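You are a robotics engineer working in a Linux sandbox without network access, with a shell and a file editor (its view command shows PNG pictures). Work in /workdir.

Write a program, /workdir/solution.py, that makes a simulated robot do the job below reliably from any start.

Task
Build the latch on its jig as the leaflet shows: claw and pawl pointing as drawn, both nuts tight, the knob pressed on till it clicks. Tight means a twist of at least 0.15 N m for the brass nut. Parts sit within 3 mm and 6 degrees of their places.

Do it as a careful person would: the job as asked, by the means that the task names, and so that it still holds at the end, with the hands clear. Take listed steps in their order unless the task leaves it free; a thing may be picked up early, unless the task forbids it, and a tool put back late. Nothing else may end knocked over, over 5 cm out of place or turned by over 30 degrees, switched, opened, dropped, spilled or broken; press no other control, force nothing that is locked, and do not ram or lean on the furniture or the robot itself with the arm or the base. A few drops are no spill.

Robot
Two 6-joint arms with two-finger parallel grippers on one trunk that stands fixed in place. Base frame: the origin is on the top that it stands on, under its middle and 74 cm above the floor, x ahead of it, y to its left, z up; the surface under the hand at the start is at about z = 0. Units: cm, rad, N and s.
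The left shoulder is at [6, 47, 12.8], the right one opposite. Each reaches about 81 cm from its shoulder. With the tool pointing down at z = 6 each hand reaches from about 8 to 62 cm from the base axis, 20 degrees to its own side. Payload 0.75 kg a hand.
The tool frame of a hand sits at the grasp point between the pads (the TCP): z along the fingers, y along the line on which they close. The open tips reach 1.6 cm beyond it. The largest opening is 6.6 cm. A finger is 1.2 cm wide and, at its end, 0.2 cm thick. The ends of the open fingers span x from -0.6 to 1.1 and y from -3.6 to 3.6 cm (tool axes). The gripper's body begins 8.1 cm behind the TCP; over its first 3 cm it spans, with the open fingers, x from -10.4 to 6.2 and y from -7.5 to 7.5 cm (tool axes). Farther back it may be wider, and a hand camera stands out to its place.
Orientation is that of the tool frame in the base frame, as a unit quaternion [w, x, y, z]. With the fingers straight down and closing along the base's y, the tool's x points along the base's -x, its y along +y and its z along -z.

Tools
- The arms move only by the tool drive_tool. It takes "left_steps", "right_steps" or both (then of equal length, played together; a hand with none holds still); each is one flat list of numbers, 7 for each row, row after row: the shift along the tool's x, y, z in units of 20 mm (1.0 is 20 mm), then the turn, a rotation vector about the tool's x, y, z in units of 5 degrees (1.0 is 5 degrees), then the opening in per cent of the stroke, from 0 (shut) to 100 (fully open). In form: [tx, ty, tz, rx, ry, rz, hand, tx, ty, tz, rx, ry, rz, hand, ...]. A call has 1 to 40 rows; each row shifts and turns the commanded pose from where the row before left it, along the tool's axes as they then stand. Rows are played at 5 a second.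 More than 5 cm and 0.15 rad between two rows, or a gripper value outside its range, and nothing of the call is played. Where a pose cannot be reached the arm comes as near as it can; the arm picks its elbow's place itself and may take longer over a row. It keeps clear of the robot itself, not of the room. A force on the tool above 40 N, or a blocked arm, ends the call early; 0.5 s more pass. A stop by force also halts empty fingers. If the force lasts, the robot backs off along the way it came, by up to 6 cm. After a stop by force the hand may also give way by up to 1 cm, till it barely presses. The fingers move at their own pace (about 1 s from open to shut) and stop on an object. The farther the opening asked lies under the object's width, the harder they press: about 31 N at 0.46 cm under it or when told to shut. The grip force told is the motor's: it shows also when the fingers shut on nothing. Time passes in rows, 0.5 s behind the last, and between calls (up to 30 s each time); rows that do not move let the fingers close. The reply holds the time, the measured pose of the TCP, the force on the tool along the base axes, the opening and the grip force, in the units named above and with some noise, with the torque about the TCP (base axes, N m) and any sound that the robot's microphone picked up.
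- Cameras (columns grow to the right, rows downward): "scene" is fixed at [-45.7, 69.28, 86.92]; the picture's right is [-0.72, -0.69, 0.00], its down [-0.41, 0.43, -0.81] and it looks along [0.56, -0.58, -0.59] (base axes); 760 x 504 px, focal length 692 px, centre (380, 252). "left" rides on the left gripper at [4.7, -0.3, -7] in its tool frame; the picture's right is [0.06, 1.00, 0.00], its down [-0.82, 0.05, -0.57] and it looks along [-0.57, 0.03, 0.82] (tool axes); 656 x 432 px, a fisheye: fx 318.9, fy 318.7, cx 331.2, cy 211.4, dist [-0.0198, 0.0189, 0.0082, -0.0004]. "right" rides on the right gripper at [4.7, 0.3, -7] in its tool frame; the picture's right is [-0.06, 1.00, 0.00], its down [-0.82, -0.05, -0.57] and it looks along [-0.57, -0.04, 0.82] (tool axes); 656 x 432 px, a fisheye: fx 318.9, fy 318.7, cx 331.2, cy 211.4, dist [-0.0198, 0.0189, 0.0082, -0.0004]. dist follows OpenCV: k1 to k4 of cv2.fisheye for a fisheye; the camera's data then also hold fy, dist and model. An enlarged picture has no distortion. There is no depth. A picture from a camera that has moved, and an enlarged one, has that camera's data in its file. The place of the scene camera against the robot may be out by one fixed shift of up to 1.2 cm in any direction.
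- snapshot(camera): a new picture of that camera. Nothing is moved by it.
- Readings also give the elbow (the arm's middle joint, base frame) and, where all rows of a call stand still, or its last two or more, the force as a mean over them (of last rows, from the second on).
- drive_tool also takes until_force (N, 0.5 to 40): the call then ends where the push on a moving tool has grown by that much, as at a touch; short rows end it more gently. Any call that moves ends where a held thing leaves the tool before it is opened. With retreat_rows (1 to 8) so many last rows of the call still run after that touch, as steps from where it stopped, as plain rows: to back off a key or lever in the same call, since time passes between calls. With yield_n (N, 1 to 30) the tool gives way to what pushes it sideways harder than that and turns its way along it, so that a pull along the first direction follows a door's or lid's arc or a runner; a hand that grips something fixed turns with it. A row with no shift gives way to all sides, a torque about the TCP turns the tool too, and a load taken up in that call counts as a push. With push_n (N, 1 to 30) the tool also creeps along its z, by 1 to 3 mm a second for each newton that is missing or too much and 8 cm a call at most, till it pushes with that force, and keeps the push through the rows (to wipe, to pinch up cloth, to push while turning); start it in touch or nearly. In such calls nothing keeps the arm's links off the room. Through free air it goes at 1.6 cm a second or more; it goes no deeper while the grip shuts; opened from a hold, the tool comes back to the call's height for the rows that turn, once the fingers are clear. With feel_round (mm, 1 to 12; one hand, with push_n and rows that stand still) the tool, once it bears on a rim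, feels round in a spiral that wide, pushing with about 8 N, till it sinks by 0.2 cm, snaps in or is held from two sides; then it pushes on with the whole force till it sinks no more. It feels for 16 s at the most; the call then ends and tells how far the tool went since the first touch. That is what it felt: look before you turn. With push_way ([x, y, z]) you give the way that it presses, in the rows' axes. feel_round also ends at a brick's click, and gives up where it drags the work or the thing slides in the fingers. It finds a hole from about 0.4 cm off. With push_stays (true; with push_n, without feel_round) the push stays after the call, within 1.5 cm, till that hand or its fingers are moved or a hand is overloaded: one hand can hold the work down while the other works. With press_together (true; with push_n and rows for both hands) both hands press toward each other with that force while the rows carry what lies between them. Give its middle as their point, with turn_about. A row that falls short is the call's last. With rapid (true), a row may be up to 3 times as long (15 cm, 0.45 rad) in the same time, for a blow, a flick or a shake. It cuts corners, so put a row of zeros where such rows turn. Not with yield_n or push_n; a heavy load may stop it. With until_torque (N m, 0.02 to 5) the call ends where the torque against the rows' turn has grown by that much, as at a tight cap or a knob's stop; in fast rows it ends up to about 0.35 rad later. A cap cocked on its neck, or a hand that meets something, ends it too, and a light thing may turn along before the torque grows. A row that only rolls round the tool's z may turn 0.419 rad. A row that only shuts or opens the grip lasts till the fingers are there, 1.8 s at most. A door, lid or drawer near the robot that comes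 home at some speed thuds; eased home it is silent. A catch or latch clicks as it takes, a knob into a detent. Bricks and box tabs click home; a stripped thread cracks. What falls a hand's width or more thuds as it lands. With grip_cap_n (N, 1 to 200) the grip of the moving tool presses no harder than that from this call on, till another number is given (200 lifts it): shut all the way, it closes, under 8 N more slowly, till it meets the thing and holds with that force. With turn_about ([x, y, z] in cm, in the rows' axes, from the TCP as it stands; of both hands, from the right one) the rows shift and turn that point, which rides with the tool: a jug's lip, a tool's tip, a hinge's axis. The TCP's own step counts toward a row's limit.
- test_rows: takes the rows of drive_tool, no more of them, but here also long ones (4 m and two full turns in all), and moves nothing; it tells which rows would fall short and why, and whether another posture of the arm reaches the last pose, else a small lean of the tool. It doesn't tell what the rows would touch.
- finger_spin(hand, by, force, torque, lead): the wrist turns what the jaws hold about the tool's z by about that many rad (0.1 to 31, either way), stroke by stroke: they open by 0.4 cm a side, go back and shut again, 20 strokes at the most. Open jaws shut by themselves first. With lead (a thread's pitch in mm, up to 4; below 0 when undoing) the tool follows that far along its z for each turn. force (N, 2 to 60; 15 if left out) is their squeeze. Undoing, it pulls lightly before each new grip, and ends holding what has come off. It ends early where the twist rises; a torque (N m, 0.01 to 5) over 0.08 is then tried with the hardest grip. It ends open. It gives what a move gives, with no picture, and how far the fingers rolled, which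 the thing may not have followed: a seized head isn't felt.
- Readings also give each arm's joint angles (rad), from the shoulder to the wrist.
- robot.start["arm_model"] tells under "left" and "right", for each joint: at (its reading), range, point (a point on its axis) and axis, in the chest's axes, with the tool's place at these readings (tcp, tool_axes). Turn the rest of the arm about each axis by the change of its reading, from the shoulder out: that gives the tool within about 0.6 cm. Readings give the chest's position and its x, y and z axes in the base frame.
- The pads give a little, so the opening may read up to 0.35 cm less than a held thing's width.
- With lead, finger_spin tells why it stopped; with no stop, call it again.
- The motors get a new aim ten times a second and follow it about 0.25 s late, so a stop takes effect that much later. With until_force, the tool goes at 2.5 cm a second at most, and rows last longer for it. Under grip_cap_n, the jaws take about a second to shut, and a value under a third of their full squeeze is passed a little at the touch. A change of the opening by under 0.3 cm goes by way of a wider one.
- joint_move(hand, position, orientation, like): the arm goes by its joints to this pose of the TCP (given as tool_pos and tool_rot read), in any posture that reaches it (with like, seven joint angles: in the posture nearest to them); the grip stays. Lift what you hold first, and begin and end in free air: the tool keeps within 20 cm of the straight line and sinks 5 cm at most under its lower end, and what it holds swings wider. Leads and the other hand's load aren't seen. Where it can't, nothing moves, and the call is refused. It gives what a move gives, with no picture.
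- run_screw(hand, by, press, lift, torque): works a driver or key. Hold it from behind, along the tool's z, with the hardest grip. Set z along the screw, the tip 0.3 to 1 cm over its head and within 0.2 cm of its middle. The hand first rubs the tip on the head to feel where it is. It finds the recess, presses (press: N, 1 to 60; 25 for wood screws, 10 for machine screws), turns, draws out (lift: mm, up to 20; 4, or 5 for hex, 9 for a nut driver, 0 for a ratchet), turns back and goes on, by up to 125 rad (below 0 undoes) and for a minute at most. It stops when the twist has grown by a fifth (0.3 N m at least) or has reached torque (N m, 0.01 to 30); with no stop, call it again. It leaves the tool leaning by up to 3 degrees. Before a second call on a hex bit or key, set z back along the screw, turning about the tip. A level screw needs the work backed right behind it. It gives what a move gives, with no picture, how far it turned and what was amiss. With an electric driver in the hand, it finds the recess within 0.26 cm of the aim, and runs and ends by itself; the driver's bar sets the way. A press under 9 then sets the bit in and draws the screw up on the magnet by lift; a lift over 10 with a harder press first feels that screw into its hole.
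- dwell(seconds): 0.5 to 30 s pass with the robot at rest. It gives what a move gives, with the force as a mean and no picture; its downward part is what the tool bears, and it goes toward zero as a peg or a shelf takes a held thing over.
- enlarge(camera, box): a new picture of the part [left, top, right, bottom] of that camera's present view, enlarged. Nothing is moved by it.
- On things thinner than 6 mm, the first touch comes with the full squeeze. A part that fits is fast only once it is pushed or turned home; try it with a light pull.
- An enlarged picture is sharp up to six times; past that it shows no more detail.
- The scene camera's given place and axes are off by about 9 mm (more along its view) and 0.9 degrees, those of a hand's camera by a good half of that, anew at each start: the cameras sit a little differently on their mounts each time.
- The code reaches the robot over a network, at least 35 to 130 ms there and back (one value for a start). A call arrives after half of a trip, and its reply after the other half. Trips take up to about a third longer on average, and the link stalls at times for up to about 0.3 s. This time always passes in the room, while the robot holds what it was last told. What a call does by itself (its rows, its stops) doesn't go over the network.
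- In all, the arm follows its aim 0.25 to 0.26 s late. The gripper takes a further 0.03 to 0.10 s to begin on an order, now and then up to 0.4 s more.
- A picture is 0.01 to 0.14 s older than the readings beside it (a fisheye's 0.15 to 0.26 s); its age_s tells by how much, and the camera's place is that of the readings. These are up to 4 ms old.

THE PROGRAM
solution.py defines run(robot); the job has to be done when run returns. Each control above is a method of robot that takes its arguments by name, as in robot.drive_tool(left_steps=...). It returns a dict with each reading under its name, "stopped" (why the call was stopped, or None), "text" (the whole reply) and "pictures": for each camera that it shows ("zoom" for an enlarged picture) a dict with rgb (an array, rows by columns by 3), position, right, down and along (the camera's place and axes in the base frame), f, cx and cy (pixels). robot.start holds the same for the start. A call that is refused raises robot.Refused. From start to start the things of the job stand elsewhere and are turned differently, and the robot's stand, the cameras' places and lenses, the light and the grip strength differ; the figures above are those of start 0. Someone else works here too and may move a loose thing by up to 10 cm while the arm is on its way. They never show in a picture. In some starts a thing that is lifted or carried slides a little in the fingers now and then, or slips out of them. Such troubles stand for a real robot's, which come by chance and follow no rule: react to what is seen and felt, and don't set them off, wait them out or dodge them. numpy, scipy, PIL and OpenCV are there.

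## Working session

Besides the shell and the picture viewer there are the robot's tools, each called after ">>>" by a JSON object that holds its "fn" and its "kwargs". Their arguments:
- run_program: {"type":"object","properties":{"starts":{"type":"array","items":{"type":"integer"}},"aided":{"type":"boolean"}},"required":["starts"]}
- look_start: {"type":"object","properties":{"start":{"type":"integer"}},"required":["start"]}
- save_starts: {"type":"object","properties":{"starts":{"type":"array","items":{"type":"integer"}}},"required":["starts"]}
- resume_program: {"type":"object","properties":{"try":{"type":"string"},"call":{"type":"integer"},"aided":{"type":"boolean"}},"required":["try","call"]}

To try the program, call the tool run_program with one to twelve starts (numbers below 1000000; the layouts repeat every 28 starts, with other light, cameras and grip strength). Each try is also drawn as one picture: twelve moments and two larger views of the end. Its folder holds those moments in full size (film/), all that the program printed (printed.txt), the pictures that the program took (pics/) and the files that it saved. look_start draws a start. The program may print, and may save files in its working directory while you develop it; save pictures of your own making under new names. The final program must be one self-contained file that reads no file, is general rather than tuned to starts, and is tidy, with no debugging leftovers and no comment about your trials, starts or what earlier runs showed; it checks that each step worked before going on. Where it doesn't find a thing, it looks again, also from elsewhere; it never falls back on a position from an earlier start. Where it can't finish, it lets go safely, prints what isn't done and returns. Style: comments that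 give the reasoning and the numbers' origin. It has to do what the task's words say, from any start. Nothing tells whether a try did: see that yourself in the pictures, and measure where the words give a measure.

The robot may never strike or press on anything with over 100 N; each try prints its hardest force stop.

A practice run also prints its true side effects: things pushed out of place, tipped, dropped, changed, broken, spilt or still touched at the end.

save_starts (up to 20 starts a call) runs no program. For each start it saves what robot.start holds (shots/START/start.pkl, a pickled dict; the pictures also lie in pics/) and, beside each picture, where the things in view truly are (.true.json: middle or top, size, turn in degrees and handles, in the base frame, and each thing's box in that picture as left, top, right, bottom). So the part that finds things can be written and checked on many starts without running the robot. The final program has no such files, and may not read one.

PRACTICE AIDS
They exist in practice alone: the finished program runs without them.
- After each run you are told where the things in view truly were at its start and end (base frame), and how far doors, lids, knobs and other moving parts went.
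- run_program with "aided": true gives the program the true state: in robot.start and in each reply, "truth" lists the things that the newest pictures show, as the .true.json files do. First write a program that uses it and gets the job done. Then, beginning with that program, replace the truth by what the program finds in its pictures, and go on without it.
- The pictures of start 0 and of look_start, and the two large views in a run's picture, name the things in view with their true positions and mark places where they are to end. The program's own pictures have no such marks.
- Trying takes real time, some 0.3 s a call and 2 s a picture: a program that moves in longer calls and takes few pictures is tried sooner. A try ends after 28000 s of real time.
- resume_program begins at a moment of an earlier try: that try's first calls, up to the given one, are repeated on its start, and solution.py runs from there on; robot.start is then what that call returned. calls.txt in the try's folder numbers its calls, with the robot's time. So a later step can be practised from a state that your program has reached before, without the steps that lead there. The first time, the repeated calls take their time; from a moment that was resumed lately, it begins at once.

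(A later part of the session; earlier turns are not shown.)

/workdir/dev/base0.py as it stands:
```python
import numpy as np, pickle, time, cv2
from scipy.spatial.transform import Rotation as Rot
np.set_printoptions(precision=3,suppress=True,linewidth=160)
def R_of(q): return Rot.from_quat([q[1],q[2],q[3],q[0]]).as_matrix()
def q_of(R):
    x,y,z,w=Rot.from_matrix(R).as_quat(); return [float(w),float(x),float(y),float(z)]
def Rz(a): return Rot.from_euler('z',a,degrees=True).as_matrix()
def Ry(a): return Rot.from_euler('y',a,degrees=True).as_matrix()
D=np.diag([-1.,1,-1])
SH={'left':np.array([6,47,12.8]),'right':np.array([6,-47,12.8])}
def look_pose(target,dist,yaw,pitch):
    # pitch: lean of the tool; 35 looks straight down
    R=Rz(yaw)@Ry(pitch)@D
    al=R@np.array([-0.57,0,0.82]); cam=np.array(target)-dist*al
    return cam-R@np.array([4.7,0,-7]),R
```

View /workdir/view/a.png

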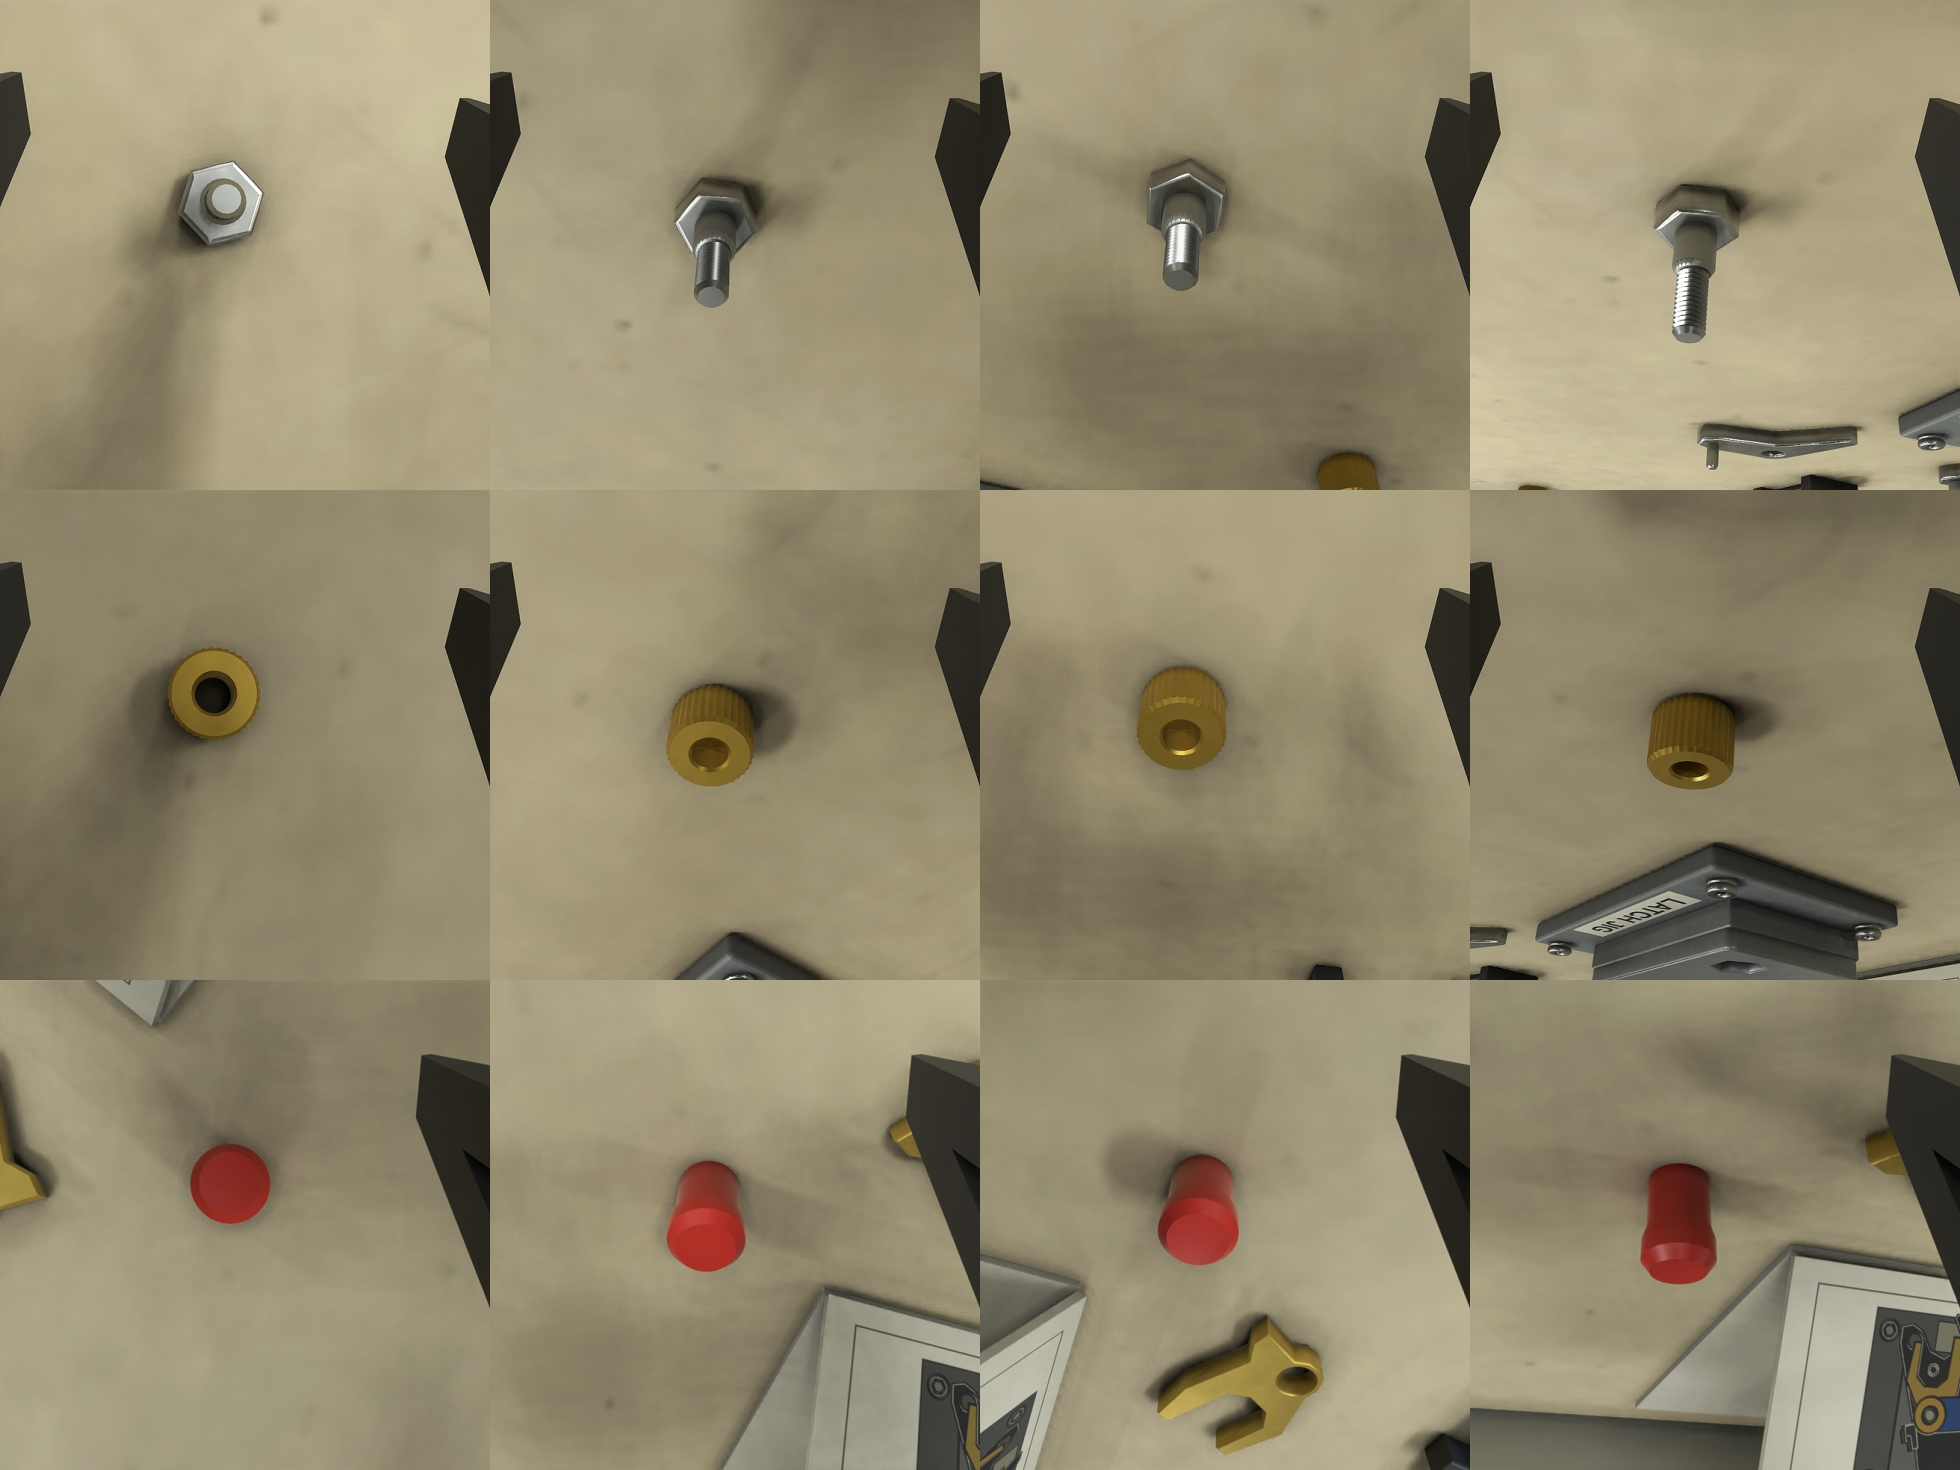

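View /workdir/view/b.png

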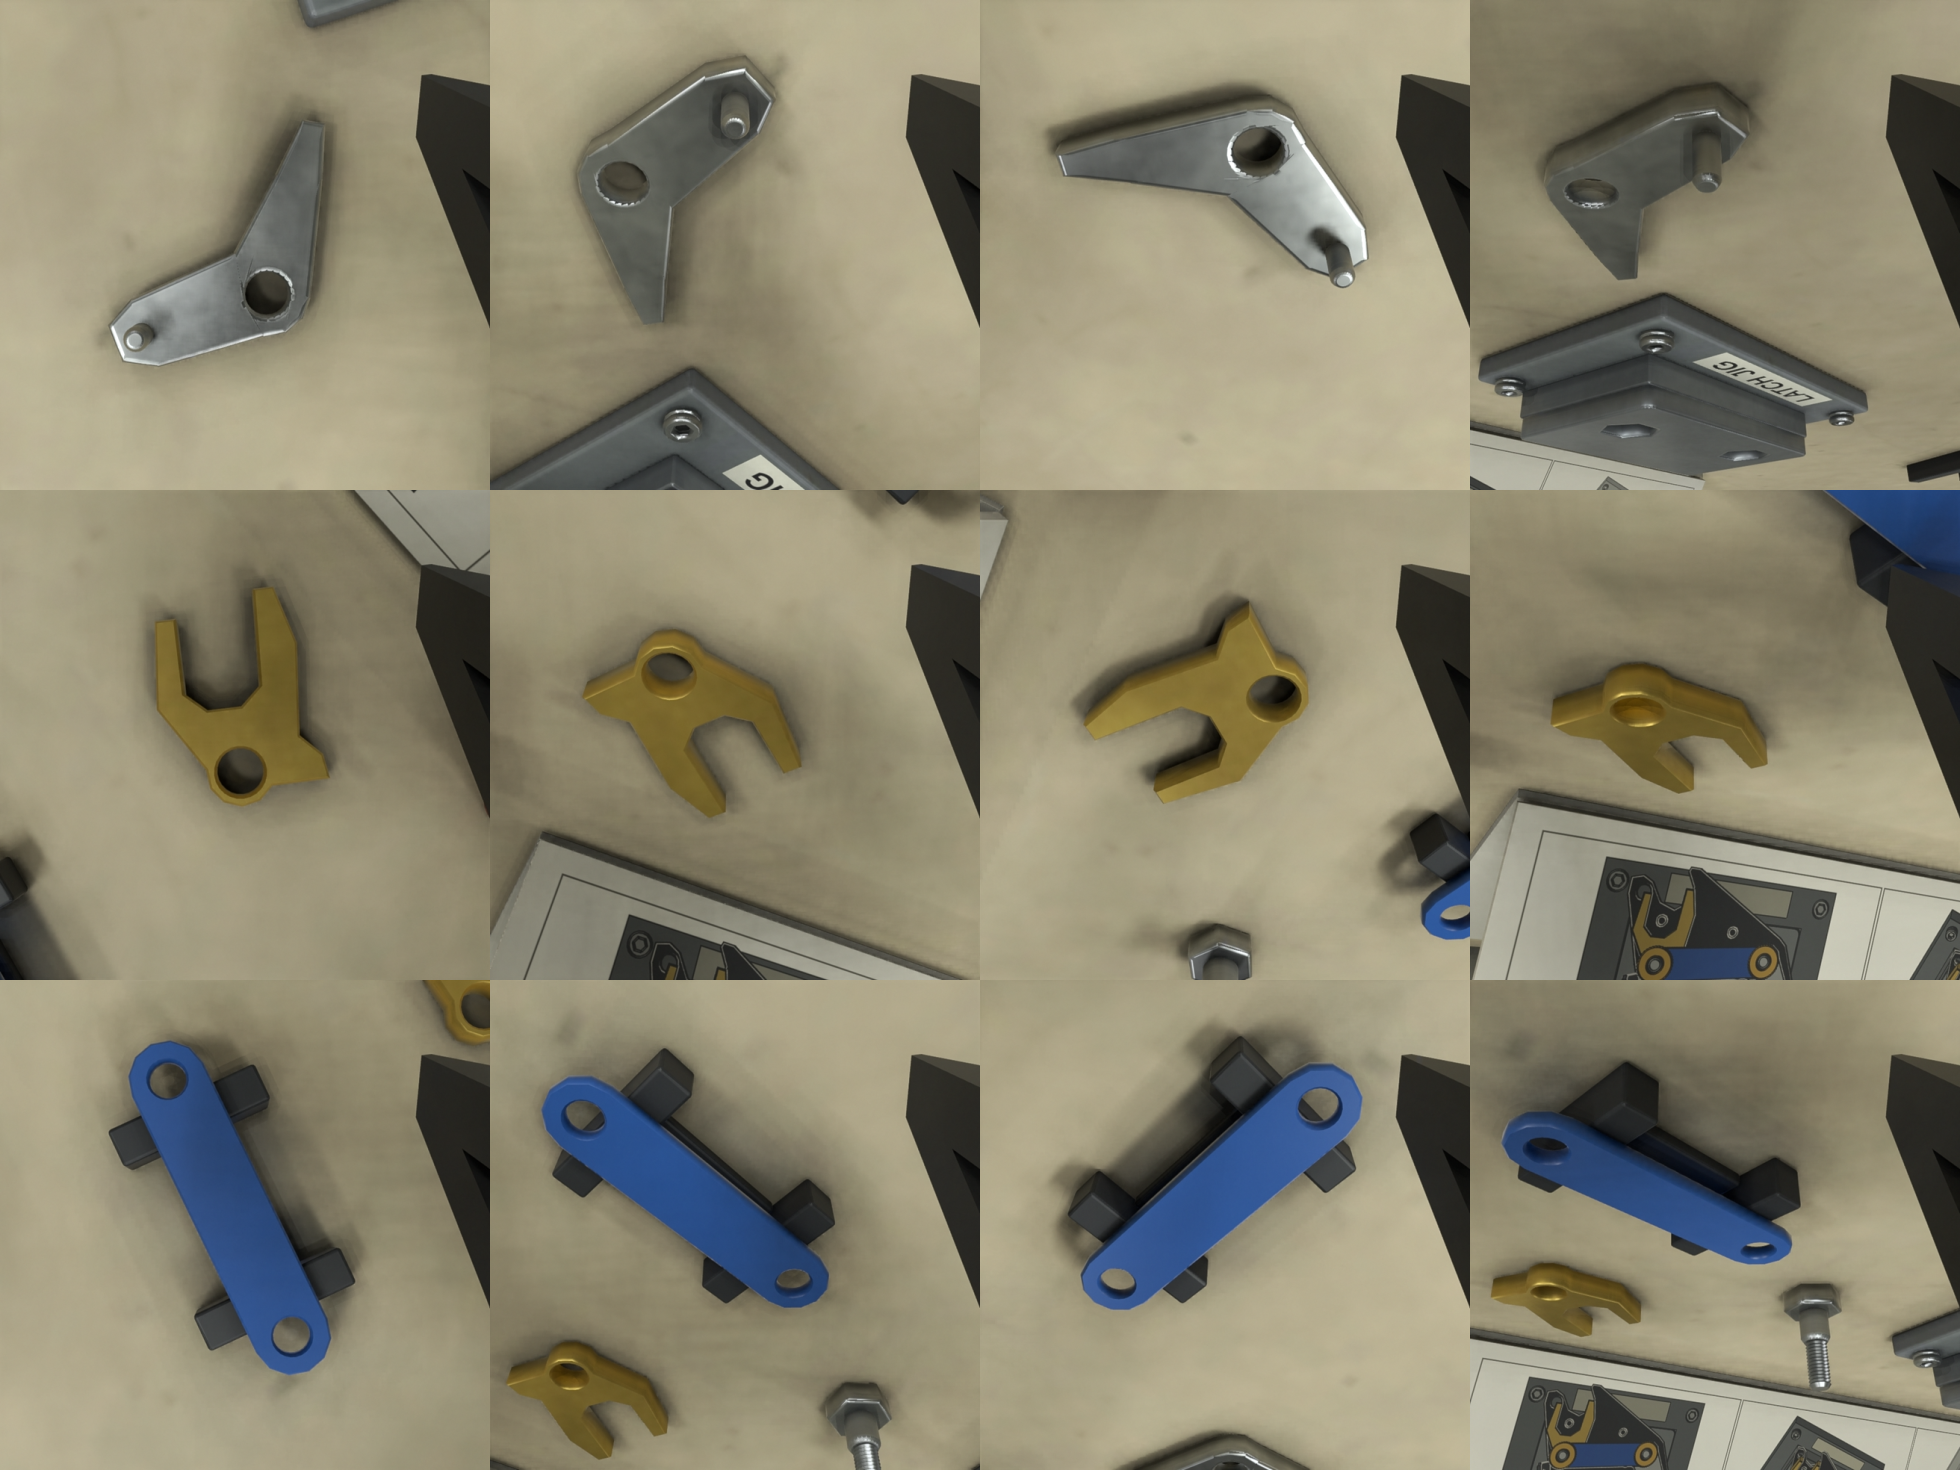

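View /workdir/view/c.png

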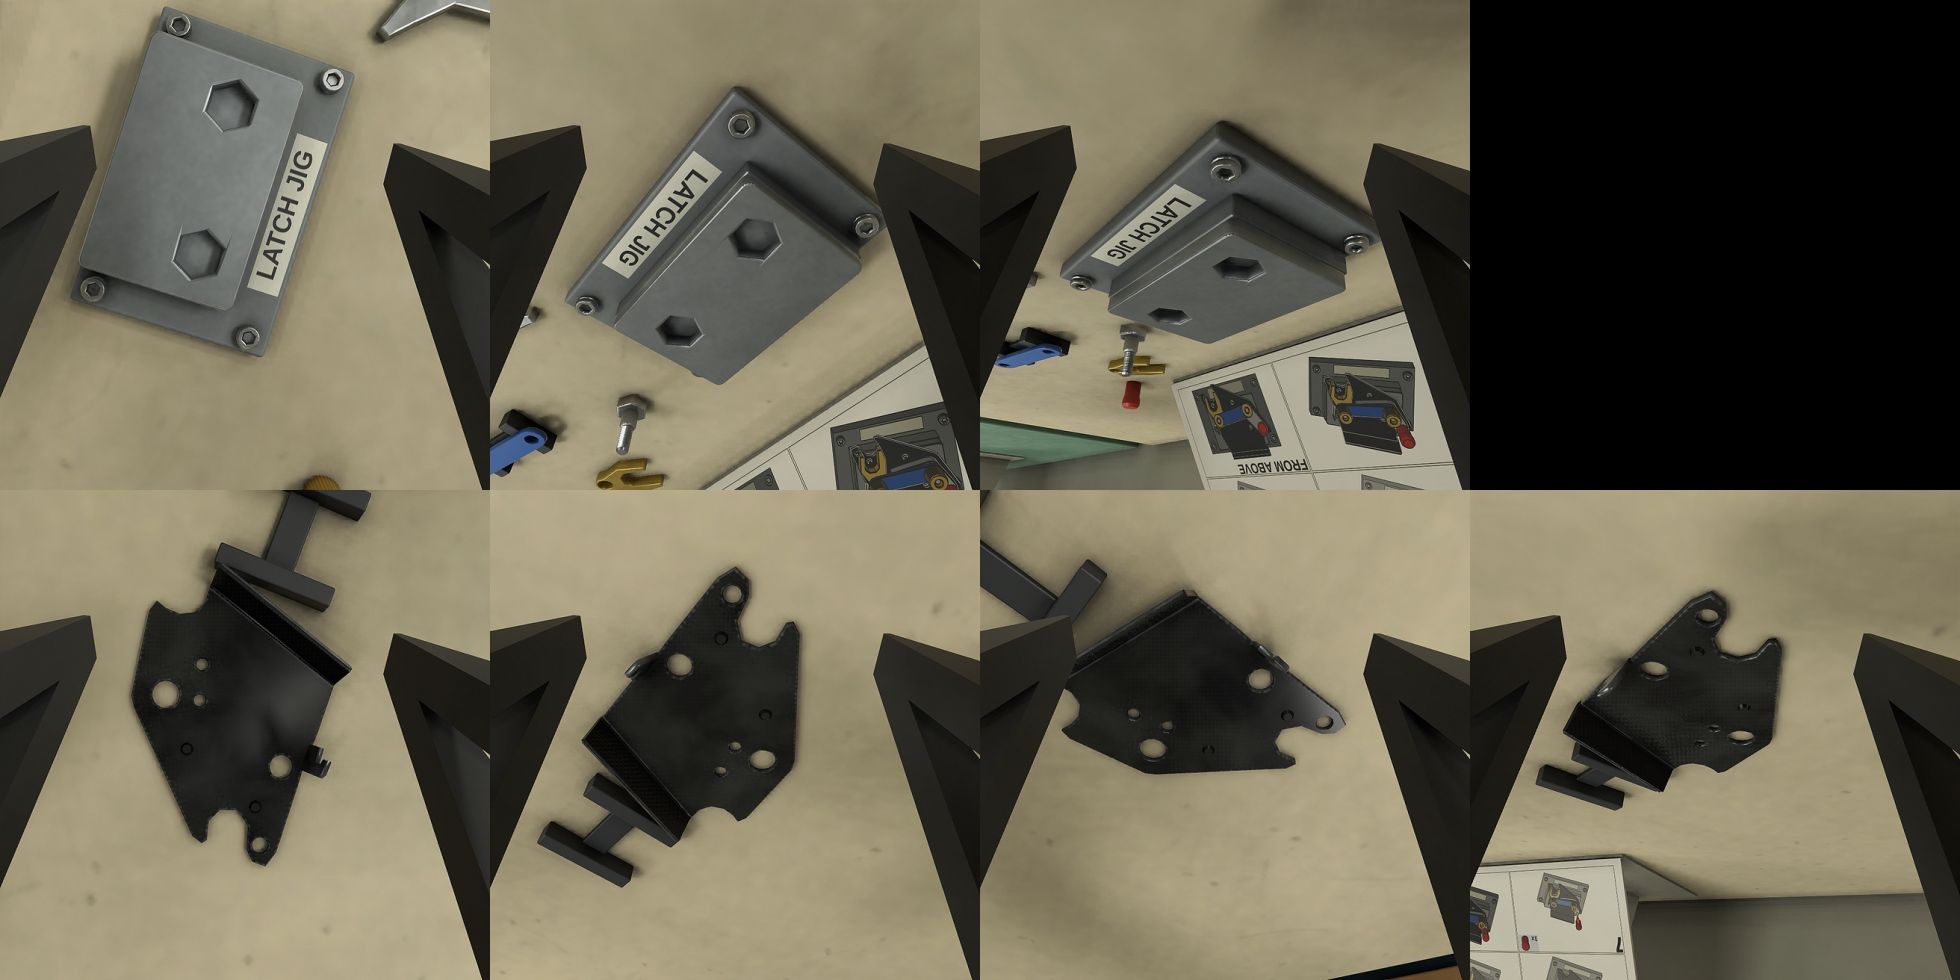

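```bash
cd /workdir; cat >> dev/base0.py <<'E'
class Kin:
    def __init__(s,start,h):
        m=start['arm_model'][h]; k=[0,1,3,4,5,6]; s.k=k
        C=np.array(start['chest axes']).T; c=np.array(start['chest position'])
        s.at=np.array(m['at'])[k]; s.rng=np.array(m['range'])[k]
        s.pt=np.array(m['point'])[k]+[0,0,12.8]; ax=np.array(m['axis'])[k]; s.ax=ax/np.linalg.norm(ax,axis=1)[:,None]
        s.T=np.eye(4); s.T[:3,:3]=Rot.from_matrix(np.array(m['tool_axes']).T).as_matrix(); s.T[:3,3]=np.array(m['tcp'])+[0,0,12.8]
    def fk(s,q,jac=False):
        T=np.eye(4); A=[];P=[]
        Rs=Rot.from_rotvec(s.ax*(np.array(q)-s.at)[:,None]).as_matrix()
        for R,p,a in zip(Rs,s.pt,s.ax):
            A.append(T[:3,:3]@a); P.append(T[:3,:3]@p+T[:3,3])
            E=np.eye(4); E[:3,:3]=R; E[:3,3]=p-R@p; T=T@E
        T=T@s.T
        if not jac: return T
        A=np.array(A);P=np.array(P)
        return T,np.vstack([np.cross(A,T[:3,3]-P).T,A.T]),P
    def ik(s,T,q):
        q=np.array(q,float)
        for i in range(60):
            F,J,_=s.fk(q,True)
            e=np.r_[T[:3,3]-F[:3,3],20*Rot.from_matrix(T[:3,:3]@F[:3,:3].T).as_rotvec()]
            if np.linalg.norm(e)<1e-4: return q
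            J=J*np.array([1,1,1,20,20,20])[:,None]
            d=np.linalg.solve(J.T@J+0.05*np.eye(6),J.T@e); d*=min(1,.4/np.abs(d).max())
            q=np.clip(q+d,s.rng[:,0],s.rng[:,1])
        return None
def mk(p,R):
    T=np.eye(4);T[:3,:3]=R;T[:3,3]=p;return T
def pose(r,h): return mk(r[h+'_tool_pos'],R_of(r[h+'_tool_rot']))
def joints(r,h): return np.array(r[h+'_joint angles'])[[0,1,3,4,5,6]]
def row(A,B,g):
    d=np.linalg.inv(A)@B
    return list(d[:3,3]/2)+list(np.degrees(Rot.from_matrix(d[:3,:3]).as_rotvec())/5)+[g]
E
cat dev/base0.py > solution.py; cat >> solution.py <<'E'
def run(robot):
    log=[]
    K={h:Kin(robot.start,h) for h in ('left','right')}
    h='left'
    robot.joint_move(hand='right',position=[30,-40,25],orientation=q_of(D))
    cmd=mk([35,3,10],Rz(-50)@D)
    r=robot.joint_move(hand=h,position=cmd[:3,3].tolist(),orientation=q_of(cmd[:3,:3])); log.append(('jm',cmd.copy(),r))
    q=K[h].ik(cmd,joints(r,h))
    def go(qs,tag):
        nonlocal cmd
        rows=[]
        for x in qs:
            T=K[h].fk(x); rows+=row(cmd,T,100); cmd=T
        r=robot.drive_tool(**{h+'_steps':[float(v) for v in rows]}); log.append((tag,cmd.copy(),r,np.array(qs[-1])))
    go([q],'null'); go([q],'null')
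    # every joint out and back in small steps
    st=np.array([.002,.002,.003,.004,.004,.004])
    for sgn,n in ((1,10),(-1,20),(1,10)):
        for i in range(n):
            q=q+sgn*st; go([q],'step')
    for i in range(3):
        r=robot.dwell(seconds=2); log.append(('dwell',cmd.copy(),r,q))
    for rep in range(4):
        q=q+np.array([1,-1,1,1,-1,1])*0.002
        go([q+st*8*(-.75)**i for i in range(10)]+[q],'dither')
    pickle.dump((robot.start,log),open('fr.pkl','wb'))
E
```

```text
(no output)
```

>>> {"fn": "run_program", "kwargs": {"starts": [1,2,3], "aided": true}}

```text
start 1: the program ran to its end; ended at 54 s after 51 calls; force stops 0; side effects: none; picture: runs/006_start1/film.png
truly, at the start (base frame, cm): latch bracket middle [30.5, 33.9, 1.1], turned -171.0 degrees; pivot bolt middle [41.3, -15.9, 1.8], turned 2.0 degrees; pivot bolt middle [18.9, 1.9, 1.8], turned 74.0 degrees; forked claw middle [45.7, -23.6, 0.4], turned 145.0 degrees; latch pawl middle [29.2, -14.5, 1.0], turned 56.0 degrees; cover strap middle [36.4, -25.1, 1.4], turned -102.0 degrees; brass nut middle [27.7, 11.3, 0.8], turned -60.0 degrees; brass nut middle [20.4, -36.7, 0.8], turned -14.0 degrees; release knob middle [49.2, -30.1, 1.3], turned 106.0 degrees; bracket rest middle [35.0, 25.1, 0.6], turned -64.0 degrees; strap rest middle [36.4, -25.1, 0.6], turned -102.0 degrees; leaflet middle [61.0, -4.9, 13.3], turned -91.0 degrees
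truly, at the end (base frame, cm): latch bracket middle [30.5, 33.9, 1.1], turned -171.0 degrees; pivot bolt middle [41.3, -15.9, 1.8], turned 2.0 degrees; pivot bolt middle [18.9, 1.9, 1.8], turned 74.0 degrees; forked claw middle [45.7, -23.6, 0.4], turned 145.0 degrees; latch pawl middle [29.2, -14.5, 1.0], turned 56.0 degrees; cover strap middle [36.4, -25.1, 1.4], turned -102.0 degrees; brass nut middle [27.7, 11.3, 0.8], turned -60.0 degrees; brass nut middle [20.4, -36.7, 0.8], turned -14.0 degrees; release knob middle [49.2, -30.1, 1.3], turned 106.0 degrees; bracket rest middle [35.0, 25.1, 0.6], turned -64.0 degrees; leaflet middle [61.0, -4.9, 13.3], turned -91.0 degrees; strap rest middle [36.4, -25.1, 0.6], turned -102.0 degrees

start 2: the program ran to its end; ended at 54 s after 51 calls; force stops 0; side effects: none; picture: runs/006_start2/film.png
truly, at the start (base frame, cm): latch bracket middle [36.8, 29.7, 1.7], turned -7.0 degrees; pivot bolt middle [20.4, 12.3, 1.8], turned -38.0 degrees; pivot bolt middle [15.1, 15.8, 1.8], turned 108.0 degrees; forked claw middle [25.1, 4.3, 0.4], turned -99.0 degrees; latch pawl middle [29.8, -16.9, 1.0], turned -9.0 degrees; cover strap middle [44.4, -23.2, 1.4], turned -91.0 degrees; brass nut middle [44.9, -4.3, 0.8], turned 179.0 degrees; brass nut middle [37.0, -5.8, 0.8], turned 167.0 degrees; release knob middle [38.3, -11.8, 1.3], turned -146.0 degrees; bracket rest middle [35.2, 21.2, 0.6], turned -73.0 degrees; strap rest middle [44.4, -23.2, 0.6], turned -91.0 degrees; leaflet middle [59.6, 6.8, 13.3], turned -90.0 degrees
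truly, at the end (base frame, cm): latch bracket middle [36.8, 29.7, 1.7], turned -7.0 degrees; pivot bolt middle [20.4, 12.3, 1.8], turned -38.0 degrees; forked claw middle [25.1, 4.3, 0.4], turned -99.0 degrees; latch pawl middle [29.8, -16.9, 1.0], turned -9.0 degrees; cover strap middle [44.4, -23.2, 1.4], turned -91.0 degrees; brass nut middle [44.9, -4.3, 0.8], turned 179.0 degrees; brass nut middle [37.0, -5.8, 0.8], turned 167.0 degrees; release knob middle [38.3, -11.8, 1.3], turned -146.0 degrees; bracket rest middle [35.2, 21.2, 0.6], turned -73.0 degrees; leaflet middle [59.6, 6.8, 13.3], turned -90.0 degrees; strap rest middle [44.4, -23.2, 0.6], turned -91.0 degrees

start 3: the program ran to its end; ended at 57 s after 51 calls; force stops 0; side effects: none; picture: runs/006_start3/film.png
truly, at the start (base frame, cm): latch bracket middle [15.6, 1.7, 1.4], turned -52.0 degrees; pivot bolt middle [20.7, -26.0, 1.8], turned -74.0 degrees; pivot bolt middle [42.1, -22.7, 1.8], turned -16.0 degrees; forked claw middle [16.6, -36.9, 0.4], turned -96.0 degrees; latch pawl middle [27.7, -34.6, 1.0], turned 99.0 degrees; cover strap middle [38.9, -31.7, 1.4], turned -73.0 degrees; brass nut middle [31.9, 9.6, 0.8], turned 32.0 degrees; brass nut middle [47.9, -36.0, 0.8], turned -68.0 degrees; release knob middle [26.9, -26.7, 1.3], turned -166.0 degrees; bracket rest middle [23.7, 5.9, 0.6], turned -78.0 degrees; strap rest middle [38.9, -31.7, 0.6], turned -73.0 degrees; leaflet middle [57.1, -9.4, 13.3], turned -88.0 degrees
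truly, at the end (base frame, cm): latch bracket middle [15.6, 1.7, 1.4], turned -52.0 degrees; pivot bolt middle [20.7, -26.0, 1.8], turned -74.0 degrees; pivot bolt middle [42.1, -22.7, 1.8], turned -16.0 degrees; forked claw middle [16.6, -36.9, 0.4], turned -96.0 degrees; latch pawl middle [27.7, -34.6, 1.0], turned 99.0 degrees; cover strap middle [38.9, -31.7, 1.4], turned -73.0 degrees; brass nut middle [31.9, 9.6, 0.8], turned 32.0 degrees; brass nut middle [47.9, -36.0, 0.8], turned -68.0 degrees; release knob middle [26.9, -26.7, 1.3], turned -166.0 degrees; bracket rest middle [23.7, 5.9, 0.6], turned -78.0 degrees; leaflet middle [57.1, -9.4, 13.3], turned -88.0 degrees; strap rest middle [38.9, -31.7, 0.6], turned -73.0 degrees
```

```bash
cd /workdir; ls -l --time-style=full-iso runs/006_start*/fr.pkl runs/006_start*/solution.py runs/006_start*/film.png; cat > dev/a1.py <<'E'
import sys; sys.path.insert(0,'dev')
from base0 import *
st,log=pickle.load(open(sys.argv[1],'rb'))
K=Kin(st,'left')
print(K.fk(K.at)[:3,3],st['left_tool_pos'])
for e in log:
    tag,cmd,r=e[:3]
    q=joints(r,'left'); P=pose(r,'left'); F=K.fk(q)
    qc=K.ik(cmd,q); qp=K.ik(P,q)
    print(tag[:4].ljust(4),'%.1f'%r['clock'],np.round((q-qc)*1000).astype(int),np.round((qp-qc)*1000,1),'dp',np.round(10*(P[:3,3]-cmd[:3,3]),1),'fk',np.round(10*(P[:3,3]-F[:3,3]),1),r['left_wrist_force'])
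E
python3 dev/a1.py runs/006_start1/fr.pkl
```

```text
-rw-r--r-- 1 agent agent 1282578 1970-01-01 00:00:00.000000000 +0000 runs/006_start1/film.png
-rw-r--r-- 1 agent agent 3046651 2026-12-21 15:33:01.755794003 +0000 runs/006_start1/fr.pkl
-rw-r--r-- 1 agent agent    3579 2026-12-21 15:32:11.371530329 +0000 runs/006_start1/solution.py
-rw-r--r-- 1 agent agent 1305694 1970-01-01 00:00:00.000000000 +0000 runs/006_start2/film.png
-rw-r--r-- 1 agent agent 3046502 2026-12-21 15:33:01.119793977 +0000 runs/006_start2/fr.pkl
-rw-r--r-- 1 agent agent    3579 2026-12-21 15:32:11.587215317 +0000 runs/006_start2/solution.py
-rw-r--r-- 1 agent agent 1377789 1970-01-01 00:00:00.000000000 +0000 runs/006_start3/film.png
-rw-r--r-- 1 agent agent 3046699 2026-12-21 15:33:00.543793954 +0000 runs/006_start3/fr.pkl
-rw-r--r-- 1 agent agent    3579 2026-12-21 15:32:11.125039293 +0000 runs/006_start3/solution.py
[32.51 13.65 21.87] [32.5, 13.65, 21.84]
jm   2.9 [ 2  4 22  0 -3  2] [ 1.1  1.4 25.1 -0.7 -5.   2.9] dp [-3.1  3.9 -8.2] fk [0.4 0.4 0.6] [-4.5, 7.8, -1.0]
null 3.6 [ 2  4 20  0 -3  2] [ 1.1  2.9 22.2 -0.7 -3.5  2.9] dp [-2.9  3.6 -8.1] fk [0.3 0.5 0.1] [-5.3, 7.0, -0.3]
null 4.4 [ 2  4 20  0 -3  2] [ 1.1  3.5 21.1 -0.7 -3.   2.9] dp [-2.8  3.5 -8.1] fk [0.4 0.4 0.1] [-3.7, 5.7, 0.6]
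step 5.2 [ 0  3 15 -4 -8 -2] [-1.1  5.8 13.6 -3.7 -5.1 -1.5] dp [-0.2  2.7 -7.1] fk [ 0.3  0.5 -0.9] [-3.7, 4.9, 0.5]
step 5.9 [-1  7 11 -5 -5 -4] [-1.2  6.9 12.  -5.1 -5.7 -4.6] dp [ 0.3  2.5 -7.1] fk [ 0.   0.  -0.1] [-2.6, 3.2, 0.1]
step 6.7 [-1  8  8 -5 -4  0] [-1.9  7.6  8.7 -4.7 -5.4 -0.7] dp [ 0.9  2.1 -6.5] fk [ 0.4 -0.   0.2] [-2.5, 3.6, 0.3]
step 7.4 [-3  8  5  1 -5 -4] [-3.7  9.5  3.   1.1 -2.6 -3.8] dp [ 1.1  1.4 -5.9] fk [ 0.2  0.1 -0.1] [-2.0, 2.6, 0.4]
step 8.2 [-3  8  5  1 -7 -6] [-3.   7.1  7.1 -1.2 -7.1 -5.4] dp [ 1.2  1.4 -5.8] fk [0.1 0.5 0. ] [1.6, -1.8, 2.5]
step 8.9 [ 0  9  2 -3 -2 -6] [-0.5  9.2  4.6 -4.7 -4.2 -4.9] dp [ 0.6  1.2 -6.2] fk [ 0.4  0.4 -0.7] [-2.7, 3.2, -0.3]
step 9.7 [-2  9  6 -4 -6 -2] [-3.1  8.2  6.  -3.  -5.2 -2.1] dp [ 1.4  1.8 -6. ] fk [0.2 0.2 0.6] [-0.3, 0.3, 1.1]
step 10.7 [-2  7  7 -2 -7 -4] [-2.4  8.5  5.7 -2.  -3.1 -4. ] dp [ 0.7  1.9 -6. ] fk [-0.1  0.4 -0.2] [-1.7, 3.1, -0.1]
step 11.4 [-2  7  5 -3 -7 -6] [-2.7  7.1  5.9 -3.6 -7.5 -4.9] dp [ 1.6  1.4 -5.5] fk [ 0.4  0.2 -0.2] [2.2, -1.8, 1.9]
step 12.2 [-3  8  4 -2 -1 -1] [-3.4  8.1  4.7 -1.8 -1.  -1. ] dp [ 1.1  2.3 -5.5] fk [ 0.1  0.1 -0.1] [-3.5, 5.7, -0.1]
step 13.1 [-1 10  7  1  1  1] [-0.4 13.   3.5 -0.5  3.8  1.8] dp [-1.   2.1 -7.6] fk [ 0.1 -0.2 -0.4] [1.0, -1.2, -0.1]
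step 13.8 [ 1 12  8  1  4  5] [ 1.3 13.9  7.6  2.3  6.2  5.5] dp [-3.   2.6 -9.1] fk [-0.6  0.  -0.7] [-5.0, 8.2, -0.5]
step 14.7 [ 2 16 11  0  2  0] [ 1.1 16.9  8.7 -0.3  5.6 -0.1] dp [ -2.6   3.1 -11. ] fk [0.4 0.3 0.4] [-1.7, 3.3, -1.1]
step 15.6 [ 2 18  7 -1  6  4] [ 1.9 16.7  8.3 -0.2  5.8  3.2] dp [ -2.9   2.8 -10.9] fk [-0.2  0.   0.5] [-2.1, 3.0, -0.6]
step 16.4 [ 4 20  3 -1  9  8] [ 3.5 18.2  5.1 -1.7  8.   7.5] dp [ -3.2   2.2 -10.8] fk [0.2 0.3 0.5] [-4.1, 5.3, -0.8]
step 17.2 [ 4 22  5  0 11  2] [ 3.8 21.1  6.4 -0.2  9.5  3.8] dp [ -4.    2.6 -12.7] fk [ 0.1 -0.   0.2] [-3.1, 5.1, -1.2]
step 17.9 [ 1 24  6  4  6  2] [ 0.4 25.2  3.1  4.2  7.8  2.3] dp [ -2.7   2.2 -13.9] fk [ 0.4 -0.2  0.4] [-2.5, 3.8, -1.7]
step 18.7 [ 3 26  5  2 -2  4] [ 2.4 26.2  4.9  1.4 -0.6  7. ] dp [ -2.4   0.9 -15.1] fk [0.2 0.4 0.1] [5.0, -7.2, -0.4]
step 19.4 [ 3 28  8  1  0  0] [ 2.4 27.4  9.6  1.2  0.2 -1.2] dp [ -3.1   2.  -17.2] fk [0.  0.4 0. ] [1.5, -2.3, -0.8]
step 20.2 [ 0 28 11  5  4  0] [-0.5 30.4  9.9  5.   6.  -0.2] dp [ -3.2   3.5 -18.8] fk [ 0.1  0.2 -0.7] [0.7, -1.3, -1.0]
step 21.0 [ 2 30  4  4  8  2] [ 1.2 29.3  6.2  3.3  6.8  2.4] dp [ -3.2   2.5 -17.3] fk [ 0.3  0.4 -0.1] [-1.1, 3.2, -2.0]
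step 21.7 [ 4 32  7  3  7  6] [ 3.3 32.7  7.1  2.4  7.5  7. ] dp [ -4.2   2.3 -19.3] fk [ 0.3  0.3 -0.2] [-1.0, 1.1, -2.5]
step 22.5 [ 2 34  5  2  6  2] [ 3.2 33.3  6.4  1.7  5.3  0.5] dp [ -3.7   1.9 -19.5] fk [-0.5 -0.3  0.2] [3.9, -6.8, -1.3]
step 23.2 [ 3 36  8  2  8  4] [ 3.1 35.8  7.6  1.9  8.   5.6] dp [ -4.2   2.6 -21.3] fk [ 0.  -0.2  0.3] [-0.1, -0.2, -3.3]
step 24.0 [ 5 36  9  1  5  1] [ 5.5 36.5 11.4 -1.1  5.   1.9] dp [ -4.8   2.4 -22.9] fk [-0.2  0.5 -0.8] [1.7, -1.8, -1.9]
step 24.8 [ 5 37  5 -2  7  2] [ 4.3 36.7  4.3 -2.6  7.8  0.6] dp [ -3.4   1.9 -20.9] fk [0.4 0.1 0.6] [4.6, -6.9, -0.7]
step 25.5 [ 3 37  8  2  6  2] [ 4.2 37.5  7.7  0.1  6.3  2.8] dp [ -4.1   2.  -22.5] fk [-0.2 -0.3 -0. ] [1.2, -1.2, -3.0]
step 26.3 [ 5 37 11 -1  5  6] [ 4.7 36.7 11.6 -1.1  3.6  5.9] dp [ -4.3   2.1 -23.3] fk [ 0.2 -0.2  0.2] [2.9, -2.9, -0.7]
step 27.1 [ 2 39  4  3  7  5] [ 1.7 38.5  4.7  4.2  7.6  6.4] dp [ -3.3   1.8 -22.3] fk [-0.2  0.1  0.2] [-0.4, 0.5, -2.9]
step 27.8 [ 2 32  7  2  1  0] [ 2.  33.2  7.9  2.9  0.9 -1.3] dp [ -2.8   1.1 -20.4] fk [-0.3 -0.  -0.7] [6.2, -9.9, 0.4]
step 28.6 [ 0 30  4 -2  2 -4] [-0.1 30.4  5.4 -1.9 -0.2 -5.5] dp [ -0.6   1.7 -18.1] fk [ 0.1 -0.2 -0.5] [2.9, -3.4, -1.5]
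step 29.3 [-2 28  2 -6 -2  1] [-2.3 28.9  1.6 -5.1 -1.9  1. ] dp [  1.5   1.7 -16. ] fk [ 0.  -0.2 -0.2] [5.9, -7.8, 0.3]
step 30.1 [-2 26  8 -3 -1  0] [-1.5 27.6  6.8 -2.8  0.1 -0.9] dp [ -0.1   2.6 -16.9] fk [-0.2 -0.3 -0.4] [0.5, -0.4, -1.5]
step 30.9 [-2 24  5  0 -3 -4] [-2.5 23.9  6.4 -0.3 -1.6 -3.8] dp [  0.2   2.2 -14.7] fk [-0.1  0.6 -0.2] [2.9, -3.3, 0.2]
step 31.6 [-1 22  4 -3 -5 -4] [-0.7 22.2  3.8 -3.4 -4.4 -4.1] dp [  0.6   1.  -13. ] fk [-0.1 -0.1  0.1] [4.5, -4.7, 0.5]
step 32.4 [-3 19  6  2 -4 -1] [-2.9 19.4  6.   0.5 -3.5 -3. ] dp [  0.5   1.8 -12.1] fk [ 0.2  0.1 -0.1] [2.8, -3.4, -0.2]
step 33.1 [-3 17 10  0 -8 -5] [-2.8 17.7 10.2 -1.1 -7.1 -5.1] dp [  0.6   2.2 -12.4] fk [-0.   0.2 -0.2] [3.1, -4.5, 0.7]
step 34.0 [-3 15 12 -2 -9 -1] [-2.7 15.1 13.6 -2.7 -8.9  1.7] dp [  0.6   2.6 -12. ] fk [-0.2  0.2 -0.4] [1.7, -1.2, -1.2]
step 34.8 [-3 13 11 -3 -6 -5] [-2.9 12.7 11.6 -4.2 -5.7 -2.7] dp [  0.9   3.  -10.2] fk [0.1 0.2 0.1] [1.6, -2.3, 0.2]
step 35.5 [-4 11 17  0 -8 -7] [-3.3 10.4 17.9 -0.2 -9.5 -6. ] dp [  0.    3.2 -10.8] fk [-0.2 -0.4  0.2] [3.7, -5.4, 1.2]
dwel 38.1 [-4 11 18  0 -8 -7] [-3.4 10.7 18.5  0.8 -8.6 -7.1] dp [ -0.3   3.4 -11.1] fk [-0.4 -0.4  0.2] [3.1, -4.4, 0.4]
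dwel 40.6 [-4 11 18  0 -8 -7] [-3.3  9.5 20.9  0.8 -9.8 -7. ] dp [ -0.5   3.6 -11.2] fk [-0.6 -0.2  0.1] [3.0, -3.1, 0.3]
dwel 43.2 [-4  9 20  2 -8 -7] [-2.7 11.4 17.3  0.2 -5.3 -6.4] dp [ -0.7   3.6 -11.1] fk [-0.2 -0.3 -0.3] [1.7, -3.5, 0.0]
dith 45.9 [ 1 14  9 -2  1  0] [ 0.8 15.9  8.8 -3.4  1.7 -0. ] dp [ -1.4   2.6 -11. ] fk [ 0.2  0.2 -0.8] [0.6, 0.3, -0.1]
dith 48.7 [ 1 16 14  1  1  1] [ 0.1 16.7 14.7  1.3 -0.1  1.2] dp [ -2.5   3.2 -13.1] fk [ 0.4  0.1 -0.4] [-2.9, 3.2, -1.4]
dith 51.7 [-1 18 16 -4 -2  1] [-0.3 16.9 18.  -4.5 -3.8  3. ] dp [ -1.3   4.  -14.2] fk [-0.3 -0.2  0.2] [-2.2, 3.8, -1.9]
dith 54.4 [ 1 17 10 -1  4  1] [-0.1 16.2 11.8 -1.3  1.7  0.8] dp [ -1.7   3.2 -12. ] fk [0.6 0.2 0. ] [-2.8, 3.8, -0.9]
```

```bash
cd /workdir; cat >> dev/base0.py <<'E'
def fish_px(p,X):
    v=np.array([p['right'],p['down'],p['along']])@(np.array(X)-p['position'])
    th=np.arctan2(np.hypot(v[0],v[1]),v[2]); k=p['dist']
    td=th*(1+k[0]*th**2+k[1]*th**4+k[2]*th**6+k[3]*th**8); n=np.hypot(v[0],v[1])+1e-12
    return np.array([p['cx']+p['f']*td*v[0]/n,p['cy']+p['fy']*td*v[1]/n])
E
cat dev/base0.py > solution.py; cat >> solution.py <<'E'
def run(robot):
    log=[]
    K={h:Kin(robot.start,h) for h in ('left','right')}
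    st={'r':robot.start}
    def jm(h,pos,R):
        q=K[h].ik(mk(pos,R),joints(st['r'],h))
        try: st['r']=robot.joint_move(hand=h,position=[float(v) for v in pos],orientation=q_of(R)); return True
        except robot.Refused as e: print('ref',h,pos,q,e); return False
    def shot(name,h,box):
        r=robot.enlarge(camera=h,box=[int(v) for v in box]); z=r['pictures']['zoom']
        print(name,box,r['text'],z['f'],z['cx'],z['cy'],z['rgb'].shape)
        log.append((name,h,box,z,{k:v for k,v in st['r'].items() if k!='pictures'}))
    def ctr(w): return [331-w//2,211-w//2,331+w//2,211+w//2]
    jm('right',[30,-40,25],D)
    h='left'
    for yaw,pitch in ((-150,35),(100,35),(-28,-35),(-100,-20),(-160,-15),(40,-20),(100,-15)):
        pos,R=look_pose([30.5,33.9,1],22,yaw,pitch)
        if jm(h,pos,R):
            st['r']=robot.dwell(seconds=.5); shot('bracket',h,ctr(200))
    for yaw,pitch in ((90,35),(-180,35),(-50,0),(-100,0),(0,0),(-150,0),(-30,-30)):
        pos,R=look_pose([38.5,-1,2],22,yaw,pitch)
        if jm(h,pos,R):
            st['r']=robot.dwell(seconds=.5); shot('jig',h,ctr(230))
    # leaflet, from the front
    pos,R=look_pose([56,-18,6],20,0,-20)
    jm('left',[30,25,22],D)
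    if jm('right',pos,R):
        st['r']=robot.dwell(seconds=.5); shot('leaflet','right',ctr(260)); shot('leaflet','right',ctr(150))
    # fingers
    jm('right',[25,-12,20],Rz(60)@D); jm('left',[25,22,20],Rz(-60)@D)
    for g in (100,50,25,0):
        st['r']=robot.drive_tool(left_steps=[0,0,0,0,0,0,g]*3,right_steps=[0,0,0,0,0,0,g]*3)
        for h in ('left','right'):
            r=robot.snapshot(camera=h); log.append(('full%d'%g,h,None,r['pictures'][h],{k:v for k,v in st['r'].items() if k!='pictures'}))
            shot('fing%d'%g,h,ctr(400 if g>40 else 250))
    shot('big','left',[0,0,656,432]); shot('corner','left',[500,20,600,120]);shot('flat','left',[200,100,400,150])
    st['r']=robot.drive_tool(left_steps=[0,0,0,0,0,0,100]*3,right_steps=[0,0,0,0,0,0,40]*3)
    for yaw in (0,45,90,135):
        jm('right',[25,-12,12],Rz(yaw)@D)
        pos,R=look_pose([25,-12,17],30,-90,-45)
        if jm('left',pos,R):
            st['r']=robot.dwell(seconds=.5); shot('hand','left',ctr(260))
    pickle.dump((robot.start,log),open('look2.pkl','wb'))
E
```

```text
(no output)
```

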